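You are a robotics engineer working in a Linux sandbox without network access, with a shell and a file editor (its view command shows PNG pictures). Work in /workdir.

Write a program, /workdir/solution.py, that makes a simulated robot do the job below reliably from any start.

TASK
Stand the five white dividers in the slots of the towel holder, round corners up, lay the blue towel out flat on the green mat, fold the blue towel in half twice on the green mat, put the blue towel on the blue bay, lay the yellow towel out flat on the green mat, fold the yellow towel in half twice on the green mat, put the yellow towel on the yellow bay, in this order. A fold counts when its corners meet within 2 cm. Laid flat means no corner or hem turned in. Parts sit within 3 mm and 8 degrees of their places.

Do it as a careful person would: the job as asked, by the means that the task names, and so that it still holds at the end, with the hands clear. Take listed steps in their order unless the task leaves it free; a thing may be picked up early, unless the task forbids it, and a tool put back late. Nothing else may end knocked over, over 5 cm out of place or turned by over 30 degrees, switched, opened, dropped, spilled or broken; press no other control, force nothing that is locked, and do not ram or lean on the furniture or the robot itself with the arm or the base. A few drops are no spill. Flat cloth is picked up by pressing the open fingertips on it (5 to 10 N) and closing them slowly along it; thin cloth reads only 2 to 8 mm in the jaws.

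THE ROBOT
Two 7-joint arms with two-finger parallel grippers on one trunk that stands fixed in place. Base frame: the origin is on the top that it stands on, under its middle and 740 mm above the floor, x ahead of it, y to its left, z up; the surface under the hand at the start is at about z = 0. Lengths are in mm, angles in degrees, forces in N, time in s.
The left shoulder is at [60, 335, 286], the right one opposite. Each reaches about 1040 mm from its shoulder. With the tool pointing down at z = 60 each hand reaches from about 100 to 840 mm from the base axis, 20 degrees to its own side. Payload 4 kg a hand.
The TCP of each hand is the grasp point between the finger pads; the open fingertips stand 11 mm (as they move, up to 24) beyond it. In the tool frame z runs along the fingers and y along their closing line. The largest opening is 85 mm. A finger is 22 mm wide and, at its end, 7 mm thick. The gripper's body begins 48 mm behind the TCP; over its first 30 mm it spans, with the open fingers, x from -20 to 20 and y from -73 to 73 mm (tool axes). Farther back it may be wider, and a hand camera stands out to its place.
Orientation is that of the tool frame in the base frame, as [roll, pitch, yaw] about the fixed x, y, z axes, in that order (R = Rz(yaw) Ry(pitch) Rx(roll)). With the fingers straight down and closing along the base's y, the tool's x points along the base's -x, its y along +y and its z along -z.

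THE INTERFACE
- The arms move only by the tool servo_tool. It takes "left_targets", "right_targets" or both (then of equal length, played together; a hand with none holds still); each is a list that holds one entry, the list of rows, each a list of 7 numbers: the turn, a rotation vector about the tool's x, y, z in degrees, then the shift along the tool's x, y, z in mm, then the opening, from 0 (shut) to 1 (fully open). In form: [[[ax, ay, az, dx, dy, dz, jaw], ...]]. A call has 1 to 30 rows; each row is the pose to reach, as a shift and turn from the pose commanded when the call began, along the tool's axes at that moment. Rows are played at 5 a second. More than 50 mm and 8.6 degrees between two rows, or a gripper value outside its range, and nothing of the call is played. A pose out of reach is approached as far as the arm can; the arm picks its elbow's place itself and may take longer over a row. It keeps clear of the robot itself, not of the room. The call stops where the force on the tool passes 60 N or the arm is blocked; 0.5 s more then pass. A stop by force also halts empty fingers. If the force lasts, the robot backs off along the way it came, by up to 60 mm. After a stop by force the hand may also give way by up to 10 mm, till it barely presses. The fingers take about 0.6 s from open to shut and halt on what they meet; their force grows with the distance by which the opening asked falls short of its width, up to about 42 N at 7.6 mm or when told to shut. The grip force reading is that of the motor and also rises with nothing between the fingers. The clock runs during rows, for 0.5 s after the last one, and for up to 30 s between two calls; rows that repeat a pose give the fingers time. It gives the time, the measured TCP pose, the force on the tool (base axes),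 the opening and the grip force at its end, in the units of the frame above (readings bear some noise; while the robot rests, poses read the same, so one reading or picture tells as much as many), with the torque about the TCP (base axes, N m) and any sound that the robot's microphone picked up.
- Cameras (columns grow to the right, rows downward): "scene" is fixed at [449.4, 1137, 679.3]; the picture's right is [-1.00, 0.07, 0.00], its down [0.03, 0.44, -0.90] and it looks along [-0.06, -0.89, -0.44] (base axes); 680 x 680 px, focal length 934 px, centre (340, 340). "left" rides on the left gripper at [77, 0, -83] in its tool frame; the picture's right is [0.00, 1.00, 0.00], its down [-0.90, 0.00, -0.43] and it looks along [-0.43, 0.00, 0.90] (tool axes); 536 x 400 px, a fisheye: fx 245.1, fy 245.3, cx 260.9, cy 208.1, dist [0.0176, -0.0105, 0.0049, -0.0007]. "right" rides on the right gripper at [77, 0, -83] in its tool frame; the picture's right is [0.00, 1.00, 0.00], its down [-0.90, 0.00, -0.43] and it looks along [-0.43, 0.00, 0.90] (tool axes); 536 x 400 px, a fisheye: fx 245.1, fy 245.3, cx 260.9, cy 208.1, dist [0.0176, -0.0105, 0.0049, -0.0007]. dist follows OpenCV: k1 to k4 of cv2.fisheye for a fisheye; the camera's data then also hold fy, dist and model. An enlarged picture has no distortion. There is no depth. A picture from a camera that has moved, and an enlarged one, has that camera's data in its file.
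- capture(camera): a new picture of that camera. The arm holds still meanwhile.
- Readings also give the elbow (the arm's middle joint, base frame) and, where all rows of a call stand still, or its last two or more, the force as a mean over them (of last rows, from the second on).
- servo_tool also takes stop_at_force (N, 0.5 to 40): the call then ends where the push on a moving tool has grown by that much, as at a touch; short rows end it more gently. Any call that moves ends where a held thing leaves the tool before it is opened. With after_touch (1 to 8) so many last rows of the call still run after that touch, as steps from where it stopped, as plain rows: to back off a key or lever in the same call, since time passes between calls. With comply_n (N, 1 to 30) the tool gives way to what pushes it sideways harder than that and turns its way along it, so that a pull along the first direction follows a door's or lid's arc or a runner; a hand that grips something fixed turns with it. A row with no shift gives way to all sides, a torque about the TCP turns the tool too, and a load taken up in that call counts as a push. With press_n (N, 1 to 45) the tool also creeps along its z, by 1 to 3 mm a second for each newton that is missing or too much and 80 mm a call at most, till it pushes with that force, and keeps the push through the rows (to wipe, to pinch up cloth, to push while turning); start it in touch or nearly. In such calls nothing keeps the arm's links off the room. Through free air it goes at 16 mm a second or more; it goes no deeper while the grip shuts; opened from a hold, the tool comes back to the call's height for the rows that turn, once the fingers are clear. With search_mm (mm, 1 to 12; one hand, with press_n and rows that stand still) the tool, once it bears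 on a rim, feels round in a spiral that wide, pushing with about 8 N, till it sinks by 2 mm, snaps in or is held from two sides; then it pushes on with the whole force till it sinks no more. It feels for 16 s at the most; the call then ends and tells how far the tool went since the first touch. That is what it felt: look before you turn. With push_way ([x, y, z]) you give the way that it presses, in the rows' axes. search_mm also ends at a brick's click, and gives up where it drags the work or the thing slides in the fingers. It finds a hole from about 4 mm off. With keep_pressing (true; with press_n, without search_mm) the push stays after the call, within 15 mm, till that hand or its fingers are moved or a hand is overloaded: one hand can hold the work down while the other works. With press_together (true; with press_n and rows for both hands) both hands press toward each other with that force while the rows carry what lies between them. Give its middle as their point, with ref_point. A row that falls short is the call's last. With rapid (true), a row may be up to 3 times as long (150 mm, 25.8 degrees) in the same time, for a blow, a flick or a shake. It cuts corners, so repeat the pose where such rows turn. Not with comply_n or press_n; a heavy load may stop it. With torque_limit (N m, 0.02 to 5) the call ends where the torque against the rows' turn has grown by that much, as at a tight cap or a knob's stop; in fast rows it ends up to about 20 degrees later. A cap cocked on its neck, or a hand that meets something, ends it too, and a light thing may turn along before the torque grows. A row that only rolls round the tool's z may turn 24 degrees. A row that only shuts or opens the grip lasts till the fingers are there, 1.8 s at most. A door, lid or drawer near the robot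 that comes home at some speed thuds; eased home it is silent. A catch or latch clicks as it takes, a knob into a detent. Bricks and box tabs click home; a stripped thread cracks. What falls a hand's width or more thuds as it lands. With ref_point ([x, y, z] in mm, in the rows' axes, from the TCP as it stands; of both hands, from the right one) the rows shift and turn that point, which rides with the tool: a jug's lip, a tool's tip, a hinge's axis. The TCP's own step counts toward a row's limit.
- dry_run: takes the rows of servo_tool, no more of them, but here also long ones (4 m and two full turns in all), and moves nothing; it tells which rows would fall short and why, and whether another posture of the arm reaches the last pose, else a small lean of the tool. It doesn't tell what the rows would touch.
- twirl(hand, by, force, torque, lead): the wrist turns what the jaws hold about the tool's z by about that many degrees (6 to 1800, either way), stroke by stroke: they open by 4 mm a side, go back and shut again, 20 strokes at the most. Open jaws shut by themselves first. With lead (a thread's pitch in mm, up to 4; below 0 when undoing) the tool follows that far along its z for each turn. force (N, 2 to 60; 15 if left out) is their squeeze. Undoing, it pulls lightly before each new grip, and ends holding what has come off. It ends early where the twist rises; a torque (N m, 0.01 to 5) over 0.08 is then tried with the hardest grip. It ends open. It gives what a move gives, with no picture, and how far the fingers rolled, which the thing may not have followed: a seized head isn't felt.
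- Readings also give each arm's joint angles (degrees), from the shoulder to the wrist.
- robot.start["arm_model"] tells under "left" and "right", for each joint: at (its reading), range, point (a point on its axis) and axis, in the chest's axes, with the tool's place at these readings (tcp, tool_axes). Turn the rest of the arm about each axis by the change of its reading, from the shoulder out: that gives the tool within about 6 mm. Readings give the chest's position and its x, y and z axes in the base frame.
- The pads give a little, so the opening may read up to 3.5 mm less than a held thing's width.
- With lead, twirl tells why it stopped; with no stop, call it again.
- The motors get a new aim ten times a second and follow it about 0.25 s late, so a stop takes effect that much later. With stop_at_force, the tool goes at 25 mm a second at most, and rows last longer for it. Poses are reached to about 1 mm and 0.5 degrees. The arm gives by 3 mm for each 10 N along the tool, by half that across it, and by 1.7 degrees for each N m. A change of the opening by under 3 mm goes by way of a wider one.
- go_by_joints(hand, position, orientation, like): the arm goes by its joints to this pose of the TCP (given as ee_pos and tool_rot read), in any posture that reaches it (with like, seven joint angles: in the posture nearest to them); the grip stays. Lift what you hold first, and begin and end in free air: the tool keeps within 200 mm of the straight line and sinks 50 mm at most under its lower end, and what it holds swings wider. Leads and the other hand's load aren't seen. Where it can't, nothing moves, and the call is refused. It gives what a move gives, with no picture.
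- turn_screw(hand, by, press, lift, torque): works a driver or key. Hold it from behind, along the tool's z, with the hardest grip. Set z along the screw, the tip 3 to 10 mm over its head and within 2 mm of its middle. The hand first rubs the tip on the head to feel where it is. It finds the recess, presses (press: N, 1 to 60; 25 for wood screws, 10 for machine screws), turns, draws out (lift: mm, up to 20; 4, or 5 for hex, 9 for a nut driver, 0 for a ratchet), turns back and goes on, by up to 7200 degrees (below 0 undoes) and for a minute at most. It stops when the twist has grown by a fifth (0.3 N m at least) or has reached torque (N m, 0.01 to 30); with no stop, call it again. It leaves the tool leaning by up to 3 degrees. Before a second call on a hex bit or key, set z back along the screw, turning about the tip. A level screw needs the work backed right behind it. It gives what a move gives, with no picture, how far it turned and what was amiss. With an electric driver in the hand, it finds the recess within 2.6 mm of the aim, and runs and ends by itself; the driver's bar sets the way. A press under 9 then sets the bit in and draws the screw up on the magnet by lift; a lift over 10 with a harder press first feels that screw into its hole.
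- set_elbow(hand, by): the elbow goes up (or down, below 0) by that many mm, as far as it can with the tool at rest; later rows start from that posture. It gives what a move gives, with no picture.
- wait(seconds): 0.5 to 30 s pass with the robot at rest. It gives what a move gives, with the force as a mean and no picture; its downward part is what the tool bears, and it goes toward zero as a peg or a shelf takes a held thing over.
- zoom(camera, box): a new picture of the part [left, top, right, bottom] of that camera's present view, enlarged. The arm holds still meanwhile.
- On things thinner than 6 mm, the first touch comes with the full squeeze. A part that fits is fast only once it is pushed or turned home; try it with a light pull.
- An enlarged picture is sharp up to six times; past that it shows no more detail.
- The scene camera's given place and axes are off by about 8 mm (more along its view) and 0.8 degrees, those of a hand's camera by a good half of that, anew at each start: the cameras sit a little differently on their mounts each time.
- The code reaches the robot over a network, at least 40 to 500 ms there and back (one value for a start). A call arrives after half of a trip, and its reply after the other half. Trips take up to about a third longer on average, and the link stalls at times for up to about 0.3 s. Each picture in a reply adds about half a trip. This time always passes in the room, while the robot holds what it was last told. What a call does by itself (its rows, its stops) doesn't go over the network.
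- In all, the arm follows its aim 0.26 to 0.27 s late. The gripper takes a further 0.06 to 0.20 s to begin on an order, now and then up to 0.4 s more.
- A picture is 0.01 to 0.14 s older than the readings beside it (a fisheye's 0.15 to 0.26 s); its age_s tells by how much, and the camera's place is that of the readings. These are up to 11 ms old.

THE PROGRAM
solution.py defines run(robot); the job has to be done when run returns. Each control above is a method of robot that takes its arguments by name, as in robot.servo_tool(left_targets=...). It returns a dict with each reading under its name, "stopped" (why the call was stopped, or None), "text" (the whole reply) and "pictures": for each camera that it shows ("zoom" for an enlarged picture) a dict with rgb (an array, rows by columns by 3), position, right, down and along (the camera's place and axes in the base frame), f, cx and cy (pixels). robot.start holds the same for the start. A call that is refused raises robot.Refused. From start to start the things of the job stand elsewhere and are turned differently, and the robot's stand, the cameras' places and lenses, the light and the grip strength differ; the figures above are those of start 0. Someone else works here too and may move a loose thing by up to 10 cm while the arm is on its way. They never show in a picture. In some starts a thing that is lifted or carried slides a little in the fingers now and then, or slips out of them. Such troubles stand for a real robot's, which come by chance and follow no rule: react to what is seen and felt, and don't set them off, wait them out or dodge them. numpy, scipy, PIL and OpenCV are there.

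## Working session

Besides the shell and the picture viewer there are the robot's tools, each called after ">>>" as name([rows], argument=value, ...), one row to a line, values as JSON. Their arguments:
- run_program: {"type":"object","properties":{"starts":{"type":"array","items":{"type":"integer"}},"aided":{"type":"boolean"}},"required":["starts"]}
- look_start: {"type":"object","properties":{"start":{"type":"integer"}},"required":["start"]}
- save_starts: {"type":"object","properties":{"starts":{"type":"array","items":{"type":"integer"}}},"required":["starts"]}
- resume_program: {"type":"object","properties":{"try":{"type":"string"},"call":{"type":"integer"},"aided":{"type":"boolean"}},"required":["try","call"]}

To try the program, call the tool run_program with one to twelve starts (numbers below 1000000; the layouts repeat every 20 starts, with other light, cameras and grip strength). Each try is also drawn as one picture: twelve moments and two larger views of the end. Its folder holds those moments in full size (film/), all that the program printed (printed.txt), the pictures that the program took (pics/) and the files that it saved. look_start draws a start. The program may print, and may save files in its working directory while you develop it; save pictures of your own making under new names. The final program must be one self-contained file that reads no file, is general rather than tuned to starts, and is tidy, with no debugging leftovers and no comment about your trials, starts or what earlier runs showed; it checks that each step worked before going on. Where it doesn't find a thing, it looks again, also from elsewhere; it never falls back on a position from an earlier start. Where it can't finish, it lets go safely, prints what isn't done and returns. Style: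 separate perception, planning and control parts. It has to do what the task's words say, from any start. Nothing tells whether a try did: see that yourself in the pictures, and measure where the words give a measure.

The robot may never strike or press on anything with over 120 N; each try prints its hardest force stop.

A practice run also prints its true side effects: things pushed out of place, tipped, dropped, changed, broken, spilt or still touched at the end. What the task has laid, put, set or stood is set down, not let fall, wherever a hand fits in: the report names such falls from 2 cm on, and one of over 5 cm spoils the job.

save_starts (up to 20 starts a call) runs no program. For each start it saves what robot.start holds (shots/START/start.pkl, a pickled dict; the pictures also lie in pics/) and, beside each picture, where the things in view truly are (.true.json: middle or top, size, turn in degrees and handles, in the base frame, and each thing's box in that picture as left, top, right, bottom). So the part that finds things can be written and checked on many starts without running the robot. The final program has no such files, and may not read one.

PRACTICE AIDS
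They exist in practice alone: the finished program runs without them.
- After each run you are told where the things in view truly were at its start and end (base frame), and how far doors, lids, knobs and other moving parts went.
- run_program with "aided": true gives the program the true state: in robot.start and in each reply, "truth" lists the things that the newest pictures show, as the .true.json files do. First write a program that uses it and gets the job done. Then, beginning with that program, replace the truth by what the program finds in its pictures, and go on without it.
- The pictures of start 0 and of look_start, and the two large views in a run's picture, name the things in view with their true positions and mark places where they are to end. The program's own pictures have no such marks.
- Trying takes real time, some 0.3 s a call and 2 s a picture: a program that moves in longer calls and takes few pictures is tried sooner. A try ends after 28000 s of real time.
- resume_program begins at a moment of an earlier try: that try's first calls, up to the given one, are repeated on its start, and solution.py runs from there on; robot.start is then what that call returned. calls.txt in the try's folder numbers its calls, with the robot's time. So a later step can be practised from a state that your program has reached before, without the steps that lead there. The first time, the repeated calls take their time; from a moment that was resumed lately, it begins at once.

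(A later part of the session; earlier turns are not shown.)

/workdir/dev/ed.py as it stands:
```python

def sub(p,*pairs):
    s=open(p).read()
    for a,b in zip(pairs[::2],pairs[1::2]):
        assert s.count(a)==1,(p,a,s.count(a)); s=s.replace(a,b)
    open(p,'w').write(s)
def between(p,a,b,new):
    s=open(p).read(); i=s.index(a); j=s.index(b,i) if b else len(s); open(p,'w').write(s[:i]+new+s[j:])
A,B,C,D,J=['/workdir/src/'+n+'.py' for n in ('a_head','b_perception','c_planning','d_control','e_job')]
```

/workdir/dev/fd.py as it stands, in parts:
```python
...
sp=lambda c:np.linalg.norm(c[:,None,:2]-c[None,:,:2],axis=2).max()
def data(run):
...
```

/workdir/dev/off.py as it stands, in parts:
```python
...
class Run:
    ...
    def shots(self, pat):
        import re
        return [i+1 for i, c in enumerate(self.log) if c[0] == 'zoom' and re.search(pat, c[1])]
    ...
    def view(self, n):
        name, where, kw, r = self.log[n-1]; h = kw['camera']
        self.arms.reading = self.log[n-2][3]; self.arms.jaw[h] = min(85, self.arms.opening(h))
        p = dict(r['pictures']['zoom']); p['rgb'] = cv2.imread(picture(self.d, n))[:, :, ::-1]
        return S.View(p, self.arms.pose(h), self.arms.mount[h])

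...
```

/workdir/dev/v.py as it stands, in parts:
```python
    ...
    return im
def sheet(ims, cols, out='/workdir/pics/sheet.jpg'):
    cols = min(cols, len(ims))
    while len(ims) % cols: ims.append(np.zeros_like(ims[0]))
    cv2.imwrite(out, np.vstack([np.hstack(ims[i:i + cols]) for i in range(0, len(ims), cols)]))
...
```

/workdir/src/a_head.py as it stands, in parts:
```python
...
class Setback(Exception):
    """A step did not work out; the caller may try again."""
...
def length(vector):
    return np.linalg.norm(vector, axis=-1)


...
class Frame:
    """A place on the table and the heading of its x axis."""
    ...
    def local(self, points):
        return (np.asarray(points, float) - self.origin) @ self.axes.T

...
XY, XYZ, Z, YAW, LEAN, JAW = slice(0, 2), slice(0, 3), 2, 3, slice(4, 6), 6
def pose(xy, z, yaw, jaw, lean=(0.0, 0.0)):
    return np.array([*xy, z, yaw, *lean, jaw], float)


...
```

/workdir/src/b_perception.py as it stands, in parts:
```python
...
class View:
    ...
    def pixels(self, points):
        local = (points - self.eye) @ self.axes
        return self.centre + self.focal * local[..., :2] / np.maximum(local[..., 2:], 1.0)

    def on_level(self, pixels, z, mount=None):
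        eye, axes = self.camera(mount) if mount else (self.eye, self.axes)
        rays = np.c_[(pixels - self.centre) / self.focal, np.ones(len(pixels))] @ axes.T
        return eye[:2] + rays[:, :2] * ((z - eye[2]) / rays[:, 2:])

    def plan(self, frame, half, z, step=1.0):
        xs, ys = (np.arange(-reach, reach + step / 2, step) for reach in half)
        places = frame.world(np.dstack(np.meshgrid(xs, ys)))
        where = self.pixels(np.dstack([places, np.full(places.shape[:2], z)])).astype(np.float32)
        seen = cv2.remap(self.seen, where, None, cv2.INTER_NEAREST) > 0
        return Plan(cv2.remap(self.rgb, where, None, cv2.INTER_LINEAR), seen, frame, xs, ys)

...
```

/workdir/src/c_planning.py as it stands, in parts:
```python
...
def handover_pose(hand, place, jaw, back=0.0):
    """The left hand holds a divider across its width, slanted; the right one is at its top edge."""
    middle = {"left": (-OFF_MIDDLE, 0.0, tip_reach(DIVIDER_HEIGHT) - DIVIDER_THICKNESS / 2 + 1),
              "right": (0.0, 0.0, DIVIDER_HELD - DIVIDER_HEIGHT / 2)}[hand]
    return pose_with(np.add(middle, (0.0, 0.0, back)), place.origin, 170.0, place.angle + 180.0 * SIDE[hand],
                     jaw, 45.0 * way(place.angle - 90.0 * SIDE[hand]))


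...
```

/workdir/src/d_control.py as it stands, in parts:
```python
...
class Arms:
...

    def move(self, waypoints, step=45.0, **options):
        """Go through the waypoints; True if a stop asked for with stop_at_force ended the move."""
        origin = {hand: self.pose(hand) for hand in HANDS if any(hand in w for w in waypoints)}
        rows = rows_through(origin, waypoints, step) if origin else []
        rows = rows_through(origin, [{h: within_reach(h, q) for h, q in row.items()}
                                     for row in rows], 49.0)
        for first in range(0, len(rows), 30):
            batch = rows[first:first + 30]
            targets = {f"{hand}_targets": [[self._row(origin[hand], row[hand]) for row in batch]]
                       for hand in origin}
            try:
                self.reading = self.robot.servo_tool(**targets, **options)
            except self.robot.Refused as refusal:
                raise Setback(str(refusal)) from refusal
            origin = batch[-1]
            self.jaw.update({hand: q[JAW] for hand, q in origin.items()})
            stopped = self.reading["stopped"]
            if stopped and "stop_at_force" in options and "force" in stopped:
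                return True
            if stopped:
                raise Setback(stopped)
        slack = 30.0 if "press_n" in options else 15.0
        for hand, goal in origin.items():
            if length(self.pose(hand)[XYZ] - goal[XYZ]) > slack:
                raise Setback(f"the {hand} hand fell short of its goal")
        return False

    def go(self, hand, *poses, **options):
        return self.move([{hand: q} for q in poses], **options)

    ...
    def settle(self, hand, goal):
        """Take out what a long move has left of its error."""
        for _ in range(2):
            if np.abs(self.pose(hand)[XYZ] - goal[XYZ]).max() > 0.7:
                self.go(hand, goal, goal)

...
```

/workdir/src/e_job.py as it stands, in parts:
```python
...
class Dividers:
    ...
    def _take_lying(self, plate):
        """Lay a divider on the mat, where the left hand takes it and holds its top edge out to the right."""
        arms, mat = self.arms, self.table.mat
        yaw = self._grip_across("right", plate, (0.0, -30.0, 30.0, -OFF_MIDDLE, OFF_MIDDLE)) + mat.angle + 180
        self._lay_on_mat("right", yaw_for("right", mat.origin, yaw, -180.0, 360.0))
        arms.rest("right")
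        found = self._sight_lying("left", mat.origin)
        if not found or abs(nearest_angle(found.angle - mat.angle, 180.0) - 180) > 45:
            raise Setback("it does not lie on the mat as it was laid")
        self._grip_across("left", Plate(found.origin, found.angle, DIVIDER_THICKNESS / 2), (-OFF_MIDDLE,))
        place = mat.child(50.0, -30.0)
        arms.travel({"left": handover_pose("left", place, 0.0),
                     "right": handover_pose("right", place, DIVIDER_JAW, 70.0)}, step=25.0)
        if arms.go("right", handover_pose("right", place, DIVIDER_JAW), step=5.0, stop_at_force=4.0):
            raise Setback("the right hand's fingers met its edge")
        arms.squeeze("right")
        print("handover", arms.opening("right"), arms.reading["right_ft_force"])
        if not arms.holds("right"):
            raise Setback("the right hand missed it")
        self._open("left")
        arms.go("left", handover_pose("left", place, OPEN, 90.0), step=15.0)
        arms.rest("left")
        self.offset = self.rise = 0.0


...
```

```bash
cd /workdir && python3 - <<'E'
import sys; sys.path.insert(0,'dev')
from ed import *
sub(D,'''            if length(self.pose(hand)[XYZ] - goal[XYZ]) > slack:
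                raise Setback(f"the {hand} hand fell short of its goal")
''','''            if length(self.pose(hand)[XYZ] - goal[XYZ]) > slack:
                if not insist:
                    raise Setback(f"the {hand} hand fell short of its goal")
                self.go(hand, goal, step=8.0, insist=False, stop_at_force=10.0)
''','def move(self, waypoints, step=45.0, **options)','def move(self, waypoints, step=45.0, insist=True, **options)')
sub(J,'''        if arms.go("right", handover_pose(''','''        arms.settle("left", handover_pose("left", place, 0.0))
        if arms.go("right", handover_pose(''')
E
cp -r src dev/src_v26; cat dev/build.py; grep -n -i "variant" -B3 -A6 dev/harness.py | head -50; cat dev/fd.py
```

```text
"""build.py final | build.py '<variants dict>' [extra file]"""
import sys, glob, pickle
src = "".join(open(f).read() for f in sorted(glob.glob('/workdir/src/[a-e]_*.py')))
if sys.argv[1] != 'final':
    S = {}
    for i in range(20):
        s = pickle.load(open(f'/workdir/shots/{i}/start.pkl', 'rb')); S[i] = list(s['left_ee_pos']) + list(s['right_ee_pos'])
    src += open('/workdir/dev/harness.py').read() + f"\n_STARTS = {S!r}\n_VARIANTS = {sys.argv[1]}\n"
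    for f in sys.argv[2:]: src += open(f).read()
compile(src, 'solution.py', 'exec')
open('/workdir/solution.py', 'w').write(src)
32-def run(robot):
33-    t0 = time.time()
34-    key = min(_STARTS, key=lambda k: np.linalg.norm(np.subtract(_STARTS[k], robot.start["left_ee_pos"] + robot.start["right_ee_pos"])))
35:    var = {**_VARIANTS.get("all", {}), **_VARIANTS.get(key, {})}
36:    print("variant", key, var); globals().update({k: Pinch(*v) if k.endswith('PINCH') else v for k, v in var.items()})
37-    wrapped = _Robot(robot)
38-    if var.get("DROPS"): _dropper(wrapped, var["DROPS"])
39-    try:
40-        globals().get("_custom_run", _real_run)(wrapped)
41-    except Exception:
42-        print("CRASH", traceback.format_exc())
"""fold data: list of dicts per towel"""
import sys, glob, re, numpy as np
sys.path.insert(0,'/workdir/dev'); from v import *
sp=lambda c:np.linalg.norm(c[:,None,:2]-c[None,:,:2],axis=2).max()
def data(run):
    out=[]
    for d in sorted(glob.glob(f'/workdir/runs/{int(run):03d}_*'),key=lambda d:int(d.split('start')[-1])):
        log=calls(d)[0]; last={}; stage=prev=None; T=None; steps=''
        var=str({k:v for k,v in eval(open(d+'/log.txt').readline().split(' ',4)[-1]).items() if k not in('DROPS','ROUNDS')})
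        for n,(name,where,kw,r) in enumerate(log,1):
            if name=='zoom':
                for t in r.get('truth') or []:
                    if 'own_corners' in t: last[t['name'].split()[0]]=(np.array(t['own_corners']),np.array(t['centre']),n)
                if T and '_put_away' in where and 'bay0' not in T: T['bay0']=last[col][0][order]
            m=re.search(r'_fold_once|_fold_again|_put_away|_lay_flat|_free_an_edge|_shake_out|_even|_survey',where)
            now=m.group(0) if m else stage
            if now!=stage or n==len(log):
                if now in('_lay_flat','_free_an_edge','_shake_out'): steps+=now[1]
                if now=='_fold_once':
                    col=min(last,key=lambda k:np.linalg.norm(last[k][1][:2]-[365,60])); c,mid,k=last[col]
                    order=[int(((c-mid)[:,:2]@q).argmax()) for q in ((1,-1),(-1,-1),(-1,1),(1,1))]
                    T=dict(par=order[0]%2,id=d.split('start')[-1]+col[0],var=var,flat=c[order],n={'flat':k},steps=steps,dir=d); out.append(T); steps=''
                key={'_fold_once':'half','_fold_again':'quarter'}.get(prev) if stage=='_survey' else 'bay' if stage=='_put_away' else None
                if key and T and (key!='bay' or last[col][1][1]<-150): T[key]=last[col][0][order]; T[key+'_mid']=last[col][1]; T['n'][key]=last[col][2]
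                prev,stage=stage,now
            if T and 'press_n' in kw and stage in('_fold_once','_fold_again','_put_away'):
                T['w'+stage]=[r[h+'_opening'] for h in('right','left') if h+'_targets' in kw]
    return out

rel={'half':lambda c:np.array([c[1]-c[0],c[2]-c[3]])[:,:2],'quarter':lambda c:(c[1:]-c[0])[:,:2],'bay':lambda c:(c[1:]-c[0])[:,[1,0]]*[-1,1]}
if __name__=='__main__':
    run=sys.argv[1]
    if run=='-': run=sorted(glob.glob('/workdir/runs/*'))[-1].split('/')[-1][:3]
    I=lambda a:' '.join(','.join(str(int(round(x))) for x in r) for r in np.atleast_2d(a))
    D=data(run)
    for var in sorted({T['var'] for T in D}):
        print('==',var); G=[T for T in D if T['var']==var]
        for T in G:
            s=f"{T['id']} {T['steps']} p{T['par']}"
            if 'half' in T: s+=f" | {I(rel['half'](T['half']))}"
            if 'quarter' in T: s+=f" | q{sp(T['quarter']):.0f}"
            if 'bay' in T: s+=f" w{T['w_put_away'][0]} | {I(rel['bay'](T['bay']))} ({sp(T['bay']):.0f})"
            if len(sys.argv)<3: print(s)
        for par in (0,1):
          for k,f in rel.items():
            a=np.array([f(T[k]) for T in G if k in T and T['par']==par and (k=='half' or sp(T[k])<32)])
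            if len(a): print('  ',par,k,len(a),'mean',I(a.mean(0)),'sd',I(a.std(0)))
        print('   spreads',sorted(int(round(sp(T['bay']))) for T in G if 'bay' in T))
```

```bash
cd /workdir && sed -i "s/_put_away|_lay_flat|/_put_away|_turn_over|_fetch_back|_lay_flat|/; s/if now in('_lay_flat','_free_an_edge','_shake_out'): steps+=now\[1\]/if now in('_lay_flat','_free_an_edge','_shake_out','_turn_over','_fetch_back'): steps+=now[1] if now!='_fetch_back' else 'B'/" dev/fd.py && ls runs/056_start0 && python3 dev/build.py '{8:{"DROPS":[("_take$",1,0.9)]},9:{"DROPS":[("_take$",5,0.9)]},10:{"DROPS":[("_insert/travel",3,0.99)]},11:{"DROPS":[("_put_away$",2,0.5)]},12:{"DROPS":[("_put_away$",3,0.1)]},13:{"DROPS":[("_take$",3,0.99)]},14:{"DROPS":[("_put_away$",5,0.9)]}}' dev/hook.py
```

```text
calls.pk
calls.txt
film
film.png
log.txt
mounts.pk
pics
printed.txt
solution.py
```

>>> run_program(starts=[8,9,10,11,12,13,14,15,16,17,18,19], aided=true)

```text
start 8: the program ran to its end; ended at 828 s after 374 calls; force stops 0; side effects: none; picture: runs/064_start8/film.png
truly, at the start (base frame, mm): white divider middle [612.0, -402.0, 44.0], turned 11.0 degrees; white divider middle [604.0, -361.0, 44.0], turned 11.0 degrees; white divider middle [596.0, -320.0, 44.0], turned 11.0 degrees; white divider middle [588.0, -279.0, 44.0], turned 11.0 degrees; white divider middle [580.0, -238.0, 44.0], turned 11.0 degrees; blue towel middle [281.0, 348.0, 23.0], its own corners [[221.0, 386.0, 3.0], [297.0, 330.0, 4.0], [364.0, 234.0, 12.0], [226.0, 411.0, 38.0]], 27% lying open; green mat top [365.0, 60.0, 0.0], turned -90.0 degrees; blue bay top [305.0, -237.0, 12.0], turned -90.0 degrees; yellow towel middle [481.0, 348.0, 23.0], its own corners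 [[421.0, 386.0, 3.0], [497.0, 330.0, 4.0], [566.0, 236.0, 12.0], [426.0, 409.0, 37.0]], 27% lying open; yellow bay top [305.0, -433.0, 12.0], turned -90.0 degrees; divider stand middle [596.0, -320.0, 9.0], turned 11.0 degrees; wooden towel holder middle [315.0, -335.0, 13.0], turned -90.0 degrees
truly, at the end (base frame, mm): white divider middle [310.0, -531.0, 50.0], turned 0.0 degrees; white divider middle [408.0, -434.0, 50.0], turned 90.0 degrees; white divider middle [312.0, -335.0, 50.0], turned 0.0 degrees; white divider middle [408.0, -238.0, 50.0], turned 90.0 degrees; white divider middle [312.0, -140.0, 50.0], turned 0.0 degrees; blue towel middle [308.0, -243.0, 24.0], its own corners [[238.0, -299.0, 15.0], [251.0, -305.0, 35.0], [232.0, -302.0, 24.0], [235.0, -298.0, 20.0]], 27% lying open; green mat top [365.0, 60.0, 0.0], turned -90.0 degrees; blue bay top [305.0, -238.0, 12.0], turned -90.0 degrees; yellow towel middle [307.0, -440.0, 27.0], its own corners [[237.0, -476.0, 15.0], [268.0, -498.0, 15.0], [242.0, -505.0, 38.0], [236.0, -504.0, 15.0]], 28% lying open; yellow bay top [305.0, -433.0, 12.0], turned -90.0 degrees; wooden towel holder middle [315.0, -335.0, 13.0], turned -90.0 degrees; divider stand middle [596.0, -320.0, 9.0], turned 11.0 degrees

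start 9: the program ran to its end; ended at 426 s after 309 calls; force stops 0; side effects: none; picture: runs/064_start9/film.png
truly, at the start (base frame, mm): white divider middle [580.0, -417.0, 44.0], turned 13.0 degrees; white divider middle [571.0, -376.0, 44.0], turned 13.0 degrees; white divider middle [562.0, -335.0, 44.0], turned 13.0 degrees; white divider middle [553.0, -294.0, 44.0], turned 13.0 degrees; white divider middle [544.0, -253.0, 44.0], turned 13.0 degrees; blue towel middle [281.0, 348.0, 23.0], its own corners [[221.0, 386.0, 3.0], [297.0, 330.0, 4.0], [364.0, 234.0, 12.0], [226.0, 411.0, 38.0]], 27% lying open; green mat top [365.0, 60.0, 0.0], turned -90.0 degrees; blue bay top [305.0, -237.0, 12.0], turned -90.0 degrees; yellow towel middle [481.0, 348.0, 23.0], its own corners [[421.0, 386.0, 3.0], [497.0, 330.0, 4.0], [566.0, 236.0, 12.0], [426.0, 409.0, 37.0]], 27% lying open; yellow bay top [305.0, -433.0, 12.0], turned -90.0 degrees; divider stand middle [562.0, -335.0, 9.0], turned 13.0 degrees; wooden towel holder middle [315.0, -335.0, 13.0], turned -90.0 degrees
truly, at the end (base frame, mm): white divider middle [312.0, -530.0, 50.0], turned 0.0 degrees; white divider middle [408.0, -433.0, 50.0], turned 90.0 degrees; white divider middle [312.0, -335.0, 50.0], turned 0.0 degrees; white divider middle [408.0, -238.0, 50.0], turned 90.0 degrees; white divider middle [543.0, -253.0, 44.0], turned 13.0 degrees; blue towel middle [281.0, 348.0, 23.0], its own corners [[221.0, 386.0, 3.0], [297.0, 330.0, 4.0], [364.0, 234.0, 12.0], [226.0, 411.0, 38.0]], 27% lying open; green mat top [365.0, 60.0, 0.0], turned -90.0 degrees; blue bay top [305.0, -238.0, 12.0], turned -90.0 degrees; yellow towel middle [481.0, 348.0, 23.0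], its own corners [[421.0, 386.0, 3.0], [497.0, 330.0, 4.0], [566.0, 236.0, 12.0], [426.0, 409.0, 37.0]], 27% lying open; yellow bay top [305.0, -433.0, 12.0], turned -90.0 degrees; divider stand middle [562.0, -335.0, 9.0], turned 13.0 degrees; wooden towel holder middle [315.0, -335.0, 13.0], turned -90.0 degrees

start 10: the program ran to its end; ended at 1122 s after 601 calls; force stops 0; side effects: none; picture: runs/064_start10/film.png
truly, at the start (base frame, mm): white divider middle [570.0, -441.0, 44.0], turned 3.0 degrees; white divider middle [567.0, -399.0, 44.0], turned 3.0 degrees; white divider middle [565.0, -357.0, 44.0], turned 3.0 degrees; white divider middle [562.0, -315.0, 44.0], turned 3.0 degrees; white divider middle [560.0, -273.0, 44.0], turned 3.0 degrees; blue towel middle [281.0, 348.0, 23.0], its own corners [[221.0, 386.0, 3.0], [297.0, 330.0, 4.0], [364.0, 234.0, 12.0], [226.0, 411.0, 38.0]], 27% lying open; green mat top [365.0, 60.0, 0.0], turned -90.0 degrees; blue bay top [305.0, -237.0, 12.0], turned -90.0 degrees; yellow towel middle [481.0, 348.0, 23.0], its own corners [[421.0, 386.0, 3.0], [497.0, 330.0, 4.0], [566.0, 236.0, 12.0], [426.0, 409.0, 37.0]], 27% lying open; yellow bay top [305.0, -433.0, 12.0], turned -90.0 degrees; wooden towel holder middle [315.0, -335.0, 13.0], turned -90.0 degrees; divider stand middle [565.0, -357.0, 9.0], turned 3.0 degrees
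truly, at the end (base frame, mm): white divider middle [311.0, -529.0, 50.0], turned 0.0 degrees; white divider middle [408.0, -430.0, 50.0], turned 90.0 degrees; white divider middle [317.0, -287.0, 15.0], turned 0.0 degrees; white divider middle [562.0, -315.0, 44.0], turned 3.0 degrees; white divider middle [560.0, -273.0, 44.0], turned 3.0 degrees; blue towel middle [281.0, 348.0, 23.0], its own corners [[221.0, 386.0, 3.0], [297.0, 330.0, 4.0], [364.0, 234.0, 12.0], [226.0, 411.0, 38.0]], 27% lying open; green mat top [365.0, 60.0, 0.0], turned -90.0 degrees; blue bay top [305.0, -236.0, 12.0], turned -90.0 degrees; yellow towel middle [481.0, 348.0, 23.0], its own corners [[421.0, 386.0, 3.0], [497.0, 330.0, 4.0], [566.0, 236.0, 12.0], [426.0, 409.0, 37.0]], 27% lying open; yellow bay top [305.0, -431.0, 12.0], turned -90.0 degrees; divider stand middle [565.0, -357.0, 9.0], turned 3.0 degrees; wooden towel holder middle [315.0, -334.0, 13.0], turned -90.0 degrees

start 11: the program ran to its end; ended at 1174 s after 487 calls; force stops 0; side effects: none; picture: runs/064_start11/film.png
truly, at the start (base frame, mm): white divider middle [594.0, -413.0, 44.0], turned 6.0 degrees; white divider middle [589.0, -371.0, 44.0], turned 6.0 degrees; white divider middle [585.0, -329.0, 44.0], turned 6.0 degrees; white divider middle [580.0, -288.0, 44.0], turned 6.0 degrees; white divider middle [576.0, -246.0, 44.0], turned 6.0 degrees; blue towel middle [281.0, 348.0, 23.0], its own corners [[221.0, 386.0, 3.0], [297.0, 330.0, 4.0], [364.0, 234.0, 12.0], [226.0, 411.0, 38.0]], 27% lying open; green mat top [365.0, 60.0, 0.0], turned -90.0 degrees; blue bay top [305.0, -237.0, 12.0], turned -90.0 degrees; yellow towel middle [481.0, 348.0, 23.0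], its own corners [[421.0, 386.0, 3.0], [497.0, 330.0, 4.0], [566.0, 236.0, 12.0], [426.0, 409.0, 37.0]], 27% lying open; yellow bay top [305.0, -433.0, 12.0], turned -90.0 degrees; wooden towel holder middle [315.0, -335.0, 13.0], turned -90.0 degrees; divider stand middle [585.0, -329.0, 9.0], turned 6.0 degrees
truly, at the end (base frame, mm): white divider middle [312.0, -532.0, 50.0], turned -1.0 degrees; white divider middle [410.0, -435.0, 50.0], turned 89.0 degrees; white divider middle [314.0, -337.0, 50.0], turned -1.0 degrees; white divider middle [413.0, -241.0, 50.0], turned 89.0 degrees; white divider middle [317.0, -141.0, 50.0], turned -1.0 degrees; blue towel middle [309.0, -241.0, 24.0], its own corners [[241.0, -294.0, 15.0], [232.0, -296.0, 21.0], [230.0, -295.0, 26.0], [250.0, -303.0, 32.0]], 28% lying open; green mat top [365.0, 60.0, 0.0], turned -90.0 degrees; blue bay top [309.0, -239.0, 12.0], turned -91.0 degrees; yellow towel middle [309.0, -438.0, 24.0], its own corners [[243.0, -496.0, 15.0], [252.0, -501.0, 35.0], [233.0, -496.0, 23.0], [237.0, -500.0, 19.0]], 27% lying open; yellow bay top [307.0, -434.0, 12.0], turned -91.0 degrees; divider stand middle [585.0, -329.0, 9.0], turned 6.0 degrees; wooden towel holder middle [318.0, -336.0, 13.0], turned -91.0 degrees

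start 12: the program ran to its end; ended at 1278 s after 501 calls; force stops 0; side effects: none; picture: runs/064_start12/film.png
truly, at the start (base frame, mm): white divider middle [632.0, -395.0, 44.0], turned 26.0 degrees; white divider middle [613.0, -358.0, 44.0], turned 26.0 degrees; white divider middle [594.0, -320.0, 44.0], turned 26.0 degrees; white divider middle [576.0, -283.0, 44.0], turned 26.0 degrees; white divider middle [557.0, -245.0, 44.0], turned 26.0 degrees; blue towel middle [281.0, 348.0, 23.0], its own corners [[221.0, 386.0, 3.0], [297.0, 330.0, 4.0], [364.0, 234.0, 12.0], [226.0, 411.0, 38.0]], 27% lying open; green mat top [365.0, 60.0, 0.0], turned -90.0 degrees; blue bay top [305.0, -237.0, 12.0], turned -90.0 degrees; yellow towel middle [481.0, 348.0, 23.0], its own corners [[421.0, 386.0, 3.0], [497.0, 330.0, 4.0], [566.0, 236.0, 12.0], [426.0, 409.0, 37.0]], 27% lying open; yellow bay top [305.0, -433.0, 12.0], turned -90.0 degrees; divider stand middle [594.0, -320.0, 9.0], turned 26.0 degrees; wooden towel holder middle [315.0, -335.0, 13.0], turned -90.0 degrees
truly, at the end (base frame, mm): white divider middle [312.0, -531.0, 50.0], turned 0.0 degrees; white divider middle [408.0, -432.0, 50.0], turned 90.0 degrees; white divider middle [312.0, -335.0, 50.0], turned 0.0 degrees; white divider middle [408.0, -237.0, 50.0], turned 90.0 degrees; white divider middle [312.0, -140.0, 50.0], turned 0.0 degrees; blue towel middle [306.0, -242.0, 24.0], its own corners [[248.0, -306.0, 32.0], [236.0, -298.0, 15.0], [234.0, -299.0, 20.0], [227.0, -297.0, 24.0]], 27% lying open; green mat top [365.0, 60.0, 0.0], turned -90.0 degrees; blue bay top [305.0, -238.0, 12.0], turned -90.0 degrees; yellow towel middle [310.0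, -440.0, 24.0], its own corners [[234.0, -498.0, 20.0], [248.0, -498.0, 15.0], [250.0, -504.0, 39.0], [237.0, -497.0, 27.0]], 28% lying open; yellow bay top [305.0, -433.0, 12.0], turned -90.0 degrees; wooden towel holder middle [315.0, -336.0, 13.0], turned -90.0 degrees; divider stand middle [594.0, -320.0, 9.0], turned 26.0 degrees

start 13: the program ran to its end; ended at 1397 s after 503 calls; force stops 0; side effects: none; picture: runs/064_start13/film.png
truly, at the start (base frame, mm): white divider middle [625.0, -400.0, 44.0], turned 14.0 degrees; white divider middle [615.0, -359.0, 44.0], turned 14.0 degrees; white divider middle [604.0, -319.0, 44.0], turned 14.0 degrees; white divider middle [594.0, -278.0, 44.0], turned 14.0 degrees; white divider middle [583.0, -237.0, 44.0], turned 14.0 degrees; blue towel middle [281.0, 348.0, 23.0], its own corners [[221.0, 386.0, 3.0], [297.0, 330.0, 4.0], [364.0, 234.0, 12.0], [226.0, 411.0, 38.0]], 27% lying open; green mat top [365.0, 60.0, 0.0], turned -90.0 degrees; blue bay top [305.0, -237.0, 12.0], turned -90.0 degrees; yellow towel middle [481.0, 348.0, 23.0], its own corners [[421.0, 386.0, 3.0], [497.0, 330.0, 4.0], [566.0, 236.0, 12.0], [426.0, 409.0, 37.0]], 27% lying open; yellow bay top [305.0, -433.0, 12.0], turned -90.0 degrees; divider stand middle [604.0, -319.0, 9.0], turned 14.0 degrees; wooden towel holder middle [315.0, -335.0, 13.0], turned -90.0 degrees
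truly, at the end (base frame, mm): white divider middle [312.0, -530.0, 50.0], turned 0.0 degrees; white divider middle [408.0, -433.0, 50.0], turned 90.0 degrees; white divider middle [310.0, -335.0, 50.0], turned 0.0 degrees; white divider middle [408.0, -238.0, 50.0], turned 90.0 degrees; white divider middle [311.0, -140.0, 50.0], turned 0.0 degrees; blue towel middle [307.0, -240.0, 24.0], its own corners [[241.0, -295.0, 15.0], [255.0, -306.0, 35.0], [237.0, -303.0, 25.0], [233.0, -301.0, 19.0]], 27% lying open; green mat top [365.0, 60.0, 0.0], turned -90.0 degrees; blue bay top [305.0, -237.0, 12.0], turned -90.0 degrees; yellow towel middle [305.0, -435.0, 24.0], its own corners [[242.0, -497.0, 15.0], [248.0, -497.0, 36.0], [232.0, -495.0, 22.0], [236.0, -501.0, 19.0]], 28% lying open; yellow bay top [305.0, -432.0, 12.0], turned -90.0 degrees; wooden towel holder middle [315.0, -335.0, 13.0], turned -90.0 degrees; divider stand middle [604.0, -319.0, 9.0], turned 14.0 degrees

start 14: the program ran to its end; ended at 1108 s after 460 calls; force stops 0; side effects: none; picture: runs/064_start14/film.png
truly, at the start (base frame, mm): white divider middle [545.0, -398.0, 44.0], turned -6.0 degrees; white divider middle [549.0, -357.0, 44.0], turned -6.0 degrees; white divider middle [553.0, -315.0, 44.0], turned -6.0 degrees; white divider middle [557.0, -273.0, 44.0], turned -6.0 degrees; white divider middle [561.0, -231.0, 44.0], turned -6.0 degrees; blue towel middle [281.0, 348.0, 23.0], its own corners [[221.0, 386.0, 3.0], [297.0, 330.0, 4.0], [364.0, 234.0, 12.0], [226.0, 411.0, 38.0]], 27% lying open; green mat top [365.0, 60.0, 0.0], turned -90.0 degrees; blue bay top [305.0, -237.0, 12.0], turned -90.0 degrees; yellow towel middle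 [481.0, 348.0, 23.0], its own corners [[421.0, 386.0, 3.0], [497.0, 330.0, 4.0], [566.0, 236.0, 12.0], [426.0, 409.0, 37.0]], 27% lying open; yellow bay top [305.0, -433.0, 12.0], turned -90.0 degrees; divider stand middle [553.0, -315.0, 9.0], turned -6.0 degrees; wooden towel holder middle [315.0, -335.0, 13.0], turned -90.0 degrees
truly, at the end (base frame, mm): white divider middle [312.0, -530.0, 50.0], turned 0.0 degrees; white divider middle [408.0, -433.0, 50.0], turned 90.0 degrees; white divider middle [312.0, -335.0, 50.0], turned 0.0 degrees; white divider middle [408.0, -238.0, 50.0], turned 90.0 degrees; white divider middle [312.0, -140.0, 50.0], turned 0.0 degrees; blue towel middle [306.0, -242.0, 25.0], its own corners [[247.0, -310.0, 15.0], [244.0, -303.0, 32.0], [242.0, -302.0, 26.0], [234.0, -306.0, 22.0]], 26% lying open; green mat top [365.0, 60.0, 0.0], turned -90.0 degrees; blue bay top [305.0, -237.0, 12.0], turned -90.0 degrees; yellow towel middle [306.0, -437.0, 24.0], its own corners [[241.0, -495.0, 15.0], [250.0, -501.0, 33.0], [229.0, -495.0, 23.0], [237.0, -500.0, 20.0]], 27% lying open; yellow bay top [305.0, -432.0, 12.0], turned -90.0 degrees; divider stand middle [553.0, -315.0, 9.0], turned -6.0 degrees; wooden towel holder middle [315.0, -335.0, 13.0], turned -90.0 degrees

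start 15: the program ran to its end; ended at 1101 s after 462 calls; force stops 0; side effects: none; picture: runs/064_start15/film.png
truly, at the start (base frame, mm): white divider middle [553.0, -442.0, 44.0], turned 3.0 degrees; white divider middle [551.0, -400.0, 44.0], turned 3.0 degrees; white divider middle [549.0, -359.0, 44.0], turned 3.0 degrees; white divider middle [548.0, -317.0, 44.0], turned 3.0 degrees; white divider middle [546.0, -275.0, 44.0], turned 3.0 degrees; blue towel middle [281.0, 348.0, 23.0], its own corners [[221.0, 386.0, 3.0], [297.0, 330.0, 4.0], [364.0, 234.0, 12.0], [226.0, 411.0, 38.0]], 27% lying open; green mat top [365.0, 60.0, 0.0], turned -90.0 degrees; blue bay top [305.0, -237.0, 12.0], turned -90.0 degrees; yellow towel middle [481.0, 348.0, 23.0], its own corners [[421.0, 386.0, 3.0], [497.0, 330.0, 4.0], [566.0, 236.0, 12.0], [426.0, 409.0, 37.0]], 27% lying open; yellow bay top [305.0, -433.0, 12.0], turned -90.0 degrees; divider stand middle [549.0, -359.0, 9.0], turned 3.0 degrees; wooden towel holder middle [315.0, -335.0, 13.0], turned -90.0 degrees
truly, at the end (base frame, mm): white divider middle [311.0, -530.0, 50.0], turned 0.0 degrees; white divider middle [408.0, -432.0, 50.0], turned 90.0 degrees; white divider middle [311.0, -335.0, 50.0], turned 0.0 degrees; white divider middle [408.0, -238.0, 50.0], turned 90.0 degrees; white divider middle [311.0, -140.0, 50.0], turned 0.0 degrees; blue towel middle [312.0, -245.0, 25.0], its own corners [[257.0, -310.0, 15.0], [246.0, -301.0, 28.0], [229.0, -290.0, 15.0], [253.0, -304.0, 18.0]], 28% lying open; green mat top [365.0, 60.0, 0.0], turned -90.0 degrees; blue bay top [305.0, -237.0, 12.0], turned -90.0 degrees; yellow towel middle [302.0, -436.0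, 24.0], its own corners [[240.0, -498.0, 15.0], [229.0, -496.0, 18.0], [228.0, -492.0, 31.0], [239.0, -494.0, 40.0]], 27% lying open; yellow bay top [305.0, -432.0, 12.0], turned -90.0 degrees; divider stand middle [549.0, -359.0, 9.0], turned 3.0 degrees; wooden towel holder middle [315.0, -335.0, 13.0], turned -90.0 degrees

start 16: the program ran to its end; ended at 828 s after 366 calls; force stops 0; side effects: none; picture: runs/064_start16/film.png
truly, at the start (base frame, mm): white divider middle [588.0, -394.0, 44.0], turned 20.0 degrees; white divider middle [573.0, -355.0, 44.0], turned 20.0 degrees; white divider middle [559.0, -315.0, 44.0], turned 20.0 degrees; white divider middle [545.0, -276.0, 44.0], turned 20.0 degrees; white divider middle [530.0, -236.0, 44.0], turned 20.0 degrees; blue towel middle [281.0, 348.0, 23.0], its own corners [[221.0, 386.0, 3.0], [297.0, 330.0, 4.0], [364.0, 234.0, 12.0], [226.0, 411.0, 38.0]], 27% lying open; green mat top [365.0, 60.0, 0.0], turned -90.0 degrees; blue bay top [305.0, -237.0, 12.0], turned -90.0 degrees; yellow towel middle [481.0, 348.0, 23.0], its own corners [[421.0, 386.0, 3.0], [497.0, 330.0, 4.0], [566.0, 236.0, 12.0], [426.0, 409.0, 37.0]], 27% lying open; yellow bay top [305.0, -433.0, 12.0], turned -90.0 degrees; divider stand middle [559.0, -315.0, 9.0], turned 20.0 degrees; wooden towel holder middle [315.0, -335.0, 13.0], turned -90.0 degrees
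truly, at the end (base frame, mm): white divider middle [311.0, -530.0, 50.0], turned 0.0 degrees; white divider middle [407.0, -433.0, 50.0], turned 90.0 degrees; white divider middle [310.0, -335.0, 50.0], turned 0.0 degrees; white divider middle [408.0, -237.0, 50.0], turned 90.0 degrees; white divider middle [310.0, -140.0, 50.0], turned 0.0 degrees; blue towel middle [306.0, -241.0, 24.0], its own corners [[232.0, -299.0, 21.0], [239.0, -301.0, 15.0], [247.0, -305.0, 39.0], [226.0, -289.0, 28.0]], 27% lying open; green mat top [365.0, 60.0, 0.0], turned -90.0 degrees; blue bay top [304.0, -238.0, 12.0], turned -90.0 degrees; yellow towel middle [305.0, -436.0, 24.0], its own corners [[233.0, -495.0, 20.0], [234.0, -492.0, 15.0], [250.0, -500.0, 40.0], [226.0, -487.0, 24.0]], 27% lying open; yellow bay top [304.0, -433.0, 12.0], turned -90.0 degrees; divider stand middle [559.0, -315.0, 9.0], turned 20.0 degrees; wooden towel holder middle [314.0, -335.0, 13.0], turned -90.0 degrees

start 17: the program ran to its end; ended at 794 s after 367 calls; force stops 0; side effects: none; picture: runs/064_start17/film.png
truly, at the start (base frame, mm): white divider middle [570.0, -392.0, 44.0], turned 3.0 degrees; white divider middle [568.0, -350.0, 44.0], turned 3.0 degrees; white divider middle [566.0, -308.0, 44.0], turned 3.0 degrees; white divider middle [563.0, -266.0, 44.0], turned 3.0 degrees; white divider middle [561.0, -224.0, 44.0], turned 3.0 degrees; blue towel middle [281.0, 348.0, 23.0], its own corners [[221.0, 386.0, 3.0], [297.0, 330.0, 4.0], [364.0, 234.0, 12.0], [226.0, 411.0, 38.0]], 27% lying open; green mat top [365.0, 60.0, 0.0], turned -90.0 degrees; blue bay top [305.0, -237.0, 12.0], turned -90.0 degrees; yellow towel middle [481.0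, 348.0, 23.0], its own corners [[421.0, 386.0, 3.0], [497.0, 330.0, 4.0], [566.0, 236.0, 12.0], [426.0, 409.0, 37.0]], 27% lying open; yellow bay top [305.0, -433.0, 12.0], turned -90.0 degrees; divider stand middle [566.0, -308.0, 9.0], turned 3.0 degrees; wooden towel holder middle [315.0, -335.0, 13.0], turned -90.0 degrees
truly, at the end (base frame, mm): white divider middle [309.0, -532.0, 50.0], turned 0.0 degrees; white divider middle [407.0, -435.0, 50.0], turned 90.0 degrees; white divider middle [310.0, -336.0, 50.0], turned 0.0 degrees; white divider middle [407.0, -238.0, 50.0], turned 90.0 degrees; white divider middle [311.0, -141.0, 50.0], turned 0.0 degrees; blue towel middle [303.0, -242.0, 24.0], its own corners [[236.0, -302.0, 15.0], [227.0, -303.0, 24.0], [230.0, -293.0, 30.0], [248.0, -307.0, 39.0]], 26% lying open; green mat top [365.0, 60.0, 0.0], turned -90.0 degrees; blue bay top [305.0, -239.0, 12.0], turned -90.0 degrees; yellow towel middle [310.0, -433.0, 26.0], its own corners [[237.0, -492.0, 19.0], [239.0, -485.0, 17.0], [243.0, -477.0, 15.0], [255.0, -499.0, 27.0]], 27% lying open; yellow bay top [304.0, -434.0, 12.0], turned -90.0 degrees; divider stand middle [566.0, -308.0, 9.0], turned 3.0 degrees; wooden towel holder middle [314.0, -336.0, 13.0], turned -90.0 degrees

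start 18: the program ran to its end; ended at 980 s after 389 calls; force stops 0; side effects: none; picture: runs/064_start18/film.png
truly, at the start (base frame, mm): white divider middle [623.0, -383.0, 44.0], turned 27.0 degrees; white divider middle [604.0, -346.0, 44.0], turned 27.0 degrees; white divider middle [585.0, -309.0, 44.0], turned 27.0 degrees; white divider middle [566.0, -271.0, 44.0], turned 27.0 degrees; white divider middle [547.0, -234.0, 44.0], turned 27.0 degrees; blue towel middle [281.0, 348.0, 23.0], its own corners [[221.0, 386.0, 3.0], [297.0, 330.0, 4.0], [364.0, 234.0, 12.0], [226.0, 411.0, 38.0]], 27% lying open; green mat top [365.0, 60.0, 0.0], turned -90.0 degrees; blue bay top [305.0, -237.0, 12.0], turned -90.0 degrees; yellow towel middle [481.0, 348.0, 23.0], its own corners [[421.0, 386.0, 3.0], [497.0, 330.0, 4.0], [566.0, 236.0, 12.0], [426.0, 409.0, 37.0]], 27% lying open; yellow bay top [305.0, -433.0, 12.0], turned -90.0 degrees; wooden towel holder middle [315.0, -335.0, 13.0], turned -90.0 degrees; divider stand middle [585.0, -309.0, 9.0], turned 27.0 degrees
truly, at the end (base frame, mm): white divider middle [314.0, -531.0, 50.0], turned 0.0 degrees; white divider middle [410.0, -434.0, 50.0], turned 90.0 degrees; white divider middle [313.0, -336.0, 50.0], turned 0.0 degrees; white divider middle [410.0, -239.0, 50.0], turned 90.0 degrees; white divider middle [312.0, -141.0, 50.0], turned 0.0 degrees; blue towel middle [303.0, -243.0, 24.0], its own corners [[240.0, -307.0, 15.0], [226.0, -298.0, 23.0], [232.0, -301.0, 28.0], [234.0, -296.0, 33.0]], 26% lying open; green mat top [365.0, 60.0, 0.0], turned -90.0 degrees; blue bay top [307.0, -238.0, 12.0], turned -90.0 degrees; yellow towel middle [310.0,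 -439.0, 26.0], its own corners [[251.0, -494.0, 15.0], [251.0, -500.0, 33.0], [236.0, -493.0, 19.0], [241.0, -501.0, 18.0]], 27% lying open; yellow bay top [307.0, -433.0, 12.0], turned -90.0 degrees; wooden towel holder middle [317.0, -336.0, 13.0], turned -90.0 degrees; divider stand middle [585.0, -309.0, 9.0], turned 27.0 degrees

start 19: the program ran to its end; ended at 890 s after 370 calls; force stops 0; side effects: none; picture: runs/064_start19/film.png
truly, at the start (base frame, mm): white divider middle [547.0, -416.0, 44.0], turned -20.0 degrees; white divider middle [561.0, -376.0, 44.0], turned -20.0 degrees; white divider middle [576.0, -337.0, 44.0], turned -20.0 degrees; white divider middle [591.0, -298.0, 44.0], turned -20.0 degrees; white divider middle [605.0, -258.0, 44.0], turned -20.0 degrees; blue towel middle [281.0, 348.0, 23.0], its own corners [[221.0, 386.0, 3.0], [297.0, 330.0, 4.0], [364.0, 234.0, 12.0], [226.0, 411.0, 38.0]], 27% lying open; green mat top [365.0, 60.0, 0.0], turned -90.0 degrees; blue bay top [305.0, -237.0, 12.0], turned -90.0 degrees; yellow towel middle [481.0, 348.0, 23.0], its own corners [[421.0, 386.0, 3.0], [497.0, 330.0, 4.0], [566.0, 236.0, 12.0], [426.0, 409.0, 37.0]], 27% lying open; yellow bay top [305.0, -433.0, 12.0], turned -90.0 degrees; divider stand middle [576.0, -337.0, 9.0], turned -20.0 degrees; wooden towel holder middle [315.0, -335.0, 13.0], turned -90.0 degrees
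truly, at the end (base frame, mm): white divider middle [312.0, -530.0, 50.0], turned 0.0 degrees; white divider middle [408.0, -433.0, 50.0], turned 90.0 degrees; white divider middle [312.0, -335.0, 50.0], turned 0.0 degrees; white divider middle [408.0, -237.0, 50.0], turned 90.0 degrees; white divider middle [311.0, -140.0, 50.0], turned 0.0 degrees; blue towel middle [307.0, -242.0, 24.0], its own corners [[239.0, -300.0, 15.0], [251.0, -305.0, 34.0], [232.0, -297.0, 25.0], [234.0, -302.0, 20.0]], 27% lying open; green mat top [365.0, 60.0, 0.0], turned -90.0 degrees; blue bay top [305.0, -237.0, 12.0], turned -90.0 degrees; yellow towel middle [307.0, -434.0, 24.0], its own corners [[239.0, -494.0, 15.0], [239.0, -501.0, 23.0], [228.0, -483.0, 28.0], [255.0, -503.0, 26.0]], 28% lying open; yellow bay top [305.0, -432.0, 12.0], turned -90.0 degrees; divider stand middle [576.0, -337.0, 9.0], turned -20.0 degrees; wooden towel holder middle [315.0, -335.0, 13.0], turned -90.0 degrees
```

```bash
cd /workdir; python3 dev/fd.py -; for d in runs/064_*; do echo $d; grep -E "divider:|towel:|Stopping|CRASH|DROPPED|Error" $d/log.txt | cut -c1-110; done
```

```text
== {}
8b fl p0 | 1,2 6,-8 | q15 w14.6 | -1,-3 3,-6 6,13 (19)
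8y fltt p1 | -5,-3 3,-10 | q17 w13.8 | -22,-31 6,-32 7,-26 (38)
11b fltlt p0 | 0,-3 3,-9 | q12
11b Bsfll p0 | 4,-4 5,-9 | q14 w12.8 | 2,-9 1,-11 9,9 (22)
11y fl p0 | 6,-3 8,-12 | q12 w13.1 | 4,-6 0,-10 5,9 (20)
12b fllt p0 | 6,0 1,-11 | q9
12b Bsfllt p1 | 4,0 -2,-6 | q17 w12.3 | 1,-2 -1,-9 8,12 (23)
12y fltt p1 | 6,-7 -2,-9 | q12 w13.1 | 0,-14 -1,-11 6,2 (17)
13b fl p0 | 6,-2 10,-9 | q14 w16.2 | 6,-8 8,-4 11,14 (23)
13y flsfltllsflt p0 | 6,-1 9,-10 | q12 w15.2 | 4,-6 -2,-10 0,6 (16)
14b fl p0 | 0,-4 2,-13 | q12 w12.9 | -4,-13 -8,-5 -7,-3 (14)
14y fl p0 | 4,3 -2,-4 | q18
14y Bsfltt p0 | 12,1 4,-6 | q14 w14.4 | 5,-4 0,-12 6,9 (22)
15b fl p0 | 5,4 0,0 | q21 w16.8 | -6,-4 -20,-28 -9,-11 (34)
15y fl p1 | 5,2 -3,-1 | q26
15y sffll p0 | 5,-5 10,-12 | q11 w14.6 | -2,-11 -6,-12 -4,-1 (13)
16b fl p1 | 0,-1 -8,-10 | q21 w16.2 | -2,-7 -12,-13 4,8 (26)
16y fltt p1 | 6,0 -4,-6 | q20 w13.0 | 3,-1 -5,-8 8,16 (27)
17b flt p0 | 5,-2 0,-11 | q17 w14.5 | 1,-9 -9,-6 5,12 (23)
17y ffl p0 | 3,-4 6,-8 | q16 w14.6 | 8,-4 15,-6 22,12 (25)
18b flt p0 | 1,-6 7,-13 | q9 w12.6 | -9,-14 -6,-8 -11,-6 (17)
18y fl p0 | -1,-5 6,-10 | q13 w13.5 | 7,-10 -1,-15 6,0 (17)
19b fl p0 | 1,-2 8,-10 | q15 w14.3 | 2,-5 -3,-7 5,12 (21)
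19y flllt p0 | 9,1 -7,-7 | q23 w12.9 | 7,0 -11,-11 9,16 (34)
   0 half 18 mean 4,-2 4,-9 sd 3,3 4,3
   0 quarter 18 mean 5,-2 1,-10 2,2 sd 3,3 5,4 4,3
   0 bay 13 mean 2,-8 -1,-9 4,7 sd 5,3 6,3 8,7
   1 half 6 mean 3,-2 -3,-7 sd 4,3 3,3
   1 quarter 6 mean 3,-1 0,-12 4,4 sd 4,3 6,7 2,3
   1 bay 4 mean 0,-6 -5,-10 6,10 sd 2,5 4,2 2,5
   spreads [13, 14, 16, 17, 17, 17, 19, 20, 21, 22, 22, 23, 23, 23, 25, 26, 27, 34, 34, 38]
runs/064_start10
# 110 DROPPED fill/_insert/travel 1.0
# 111 divider: what was held has left the tool
# 150 divider: there is no room for the fingers beside it
# 187 divider: there is no room for the fingers beside it
# 224 divider: there is no room for the fingers beside it
# 262 divider: there is no room for the fingers beside it
# 301 divider: there is no room for the fingers beside it
# 338 divider: there is no room for the fingers beside it
# 375 divider: there is no room for the fingers beside it
# 414 divider: there is no room for the fingers beside it
# 450 divider: there is no room for the fingers beside it
# 487 divider: there is no room for the fingers beside it
# 523 divider: there is no room for the fingers beside it
# 561 divider: there is no room for the fingers beside it
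# 600 divider: there is no room for the fingers beside it
# 600 Stopping: a divider could not be stood in its slot. Not done: stand the dividers in the holder; fold the
runs/064_start11
# 284 DROPPED finish/_put_away 0.5
# 285 blue towel: what was held has left the tool
runs/064_start12
# 271 DROPPED finish/_put_away 0.1
# 272 blue towel: what was held has left the tool
# 319 blue towel: it hangs doubled
runs/064_start13
# 106 DROPPED fill/_take_next/_take 1.0
# 107 divider: what was held has left the tool
runs/064_start14
# 327 DROPPED finish/_put_away 0.9
# 328 yellow towel: what was held has left the tool
runs/064_start15
# 137 divider: stopped in row 6 (right hand): the held thing left the tool; the commanded pose is now the meas
# 255 blue towel: the pinch missed a layer
runs/064_start16
runs/064_start17
runs/064_start18
# 354 yellow towel: the pinch missed a layer
# 366 yellow towel: the pinch missed a layer
runs/064_start19
# 116 divider: stopped in row 2 (right hand): the held thing left the tool; the commanded pose is now the meas
runs/064_start8
# 60 DROPPED fill/_take_next/_take 0.9
# 61 divider: what was held has left the tool
runs/064_start9
# 159 DROPPED fill/_take_next/_take 0.9
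# 160 divider: what was held has left the tool
# 170 divider: no divider between the fingers
# 182 divider: no divider between the fingers
# 194 divider: no divider between the fingers
# 205 divider: no divider between the fingers
# 216 divider: no divider between the fingers
# 228 divider: no divider between the fingers
# 239 divider: no divider between the fingers
# 250 divider: no divider between the fingers
# 261 divider: no divider between the fingers
# 273 divider: no divider between the fingers
# 285 divider: no divider between the fingers
# 296 divider: no divider between the fingers
# 307 divider: no divider between the fingers
# 308 Stopping: a divider could not be stood in its slot. Not done: stand the dividers in the holder; fold the
```

```bash
cd /workdir && cat > dev/o_cor.py <<'E'
import sys; sys.path.insert(0,'/workdir/dev')
from off import *
import fd
def items(runs):
    for run in runs:
        R={}
        for T in fd.data(run):
            if 'bay' not in T: continue
            s=int(T['id'][:-1]); r=R.get(s) or R.setdefault(s,Run(run,s))
            ns=[n for n in r.shots('_put_away') if n>T['n']['quarter']][:3]
            if len(ns)==3: yield run,T,r,ns[2]
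if __name__=='__main__':
    tiles=[]
    for run,T,r,n in items(sys.argv[1:]):
        v=r.view(n); c=T['bay']
        p=v.plan(Frame(c[:,:2].mean(0)+[15,15],0),(45,45),30,0.3); im=np.ascontiguousarray((p.rgb*(200/np.percentile(p.rgb,97))).clip(0,255).astype(np.uint8)[...,::-1])
        w=(p.frame.local(v.on_level(v.pixels(c),30))+45)/0.3
        for k,q in enumerate(w): cv2.circle(im,tuple(int(x) for x in q),3,[(0,0,0),(0,0,255),(0,255,0),(255,255,255)][k],-1)
        cv2.putText(im,f"{T['id']} {fd.sp(c):.0f}",(5,290),0,0.6,(255,255,255),2); tiles.append(im)
    while len(tiles)%5: tiles.append(tiles[0]*0)
    cv2.imwrite('/workdir/pics/sheet.jpg',np.vstack([np.hstack(tiles[i:i+5]) for i in range(0,len(tiles),5)]))
E
python3 dev/o_cor.py 64
```

```text
(no output)
```

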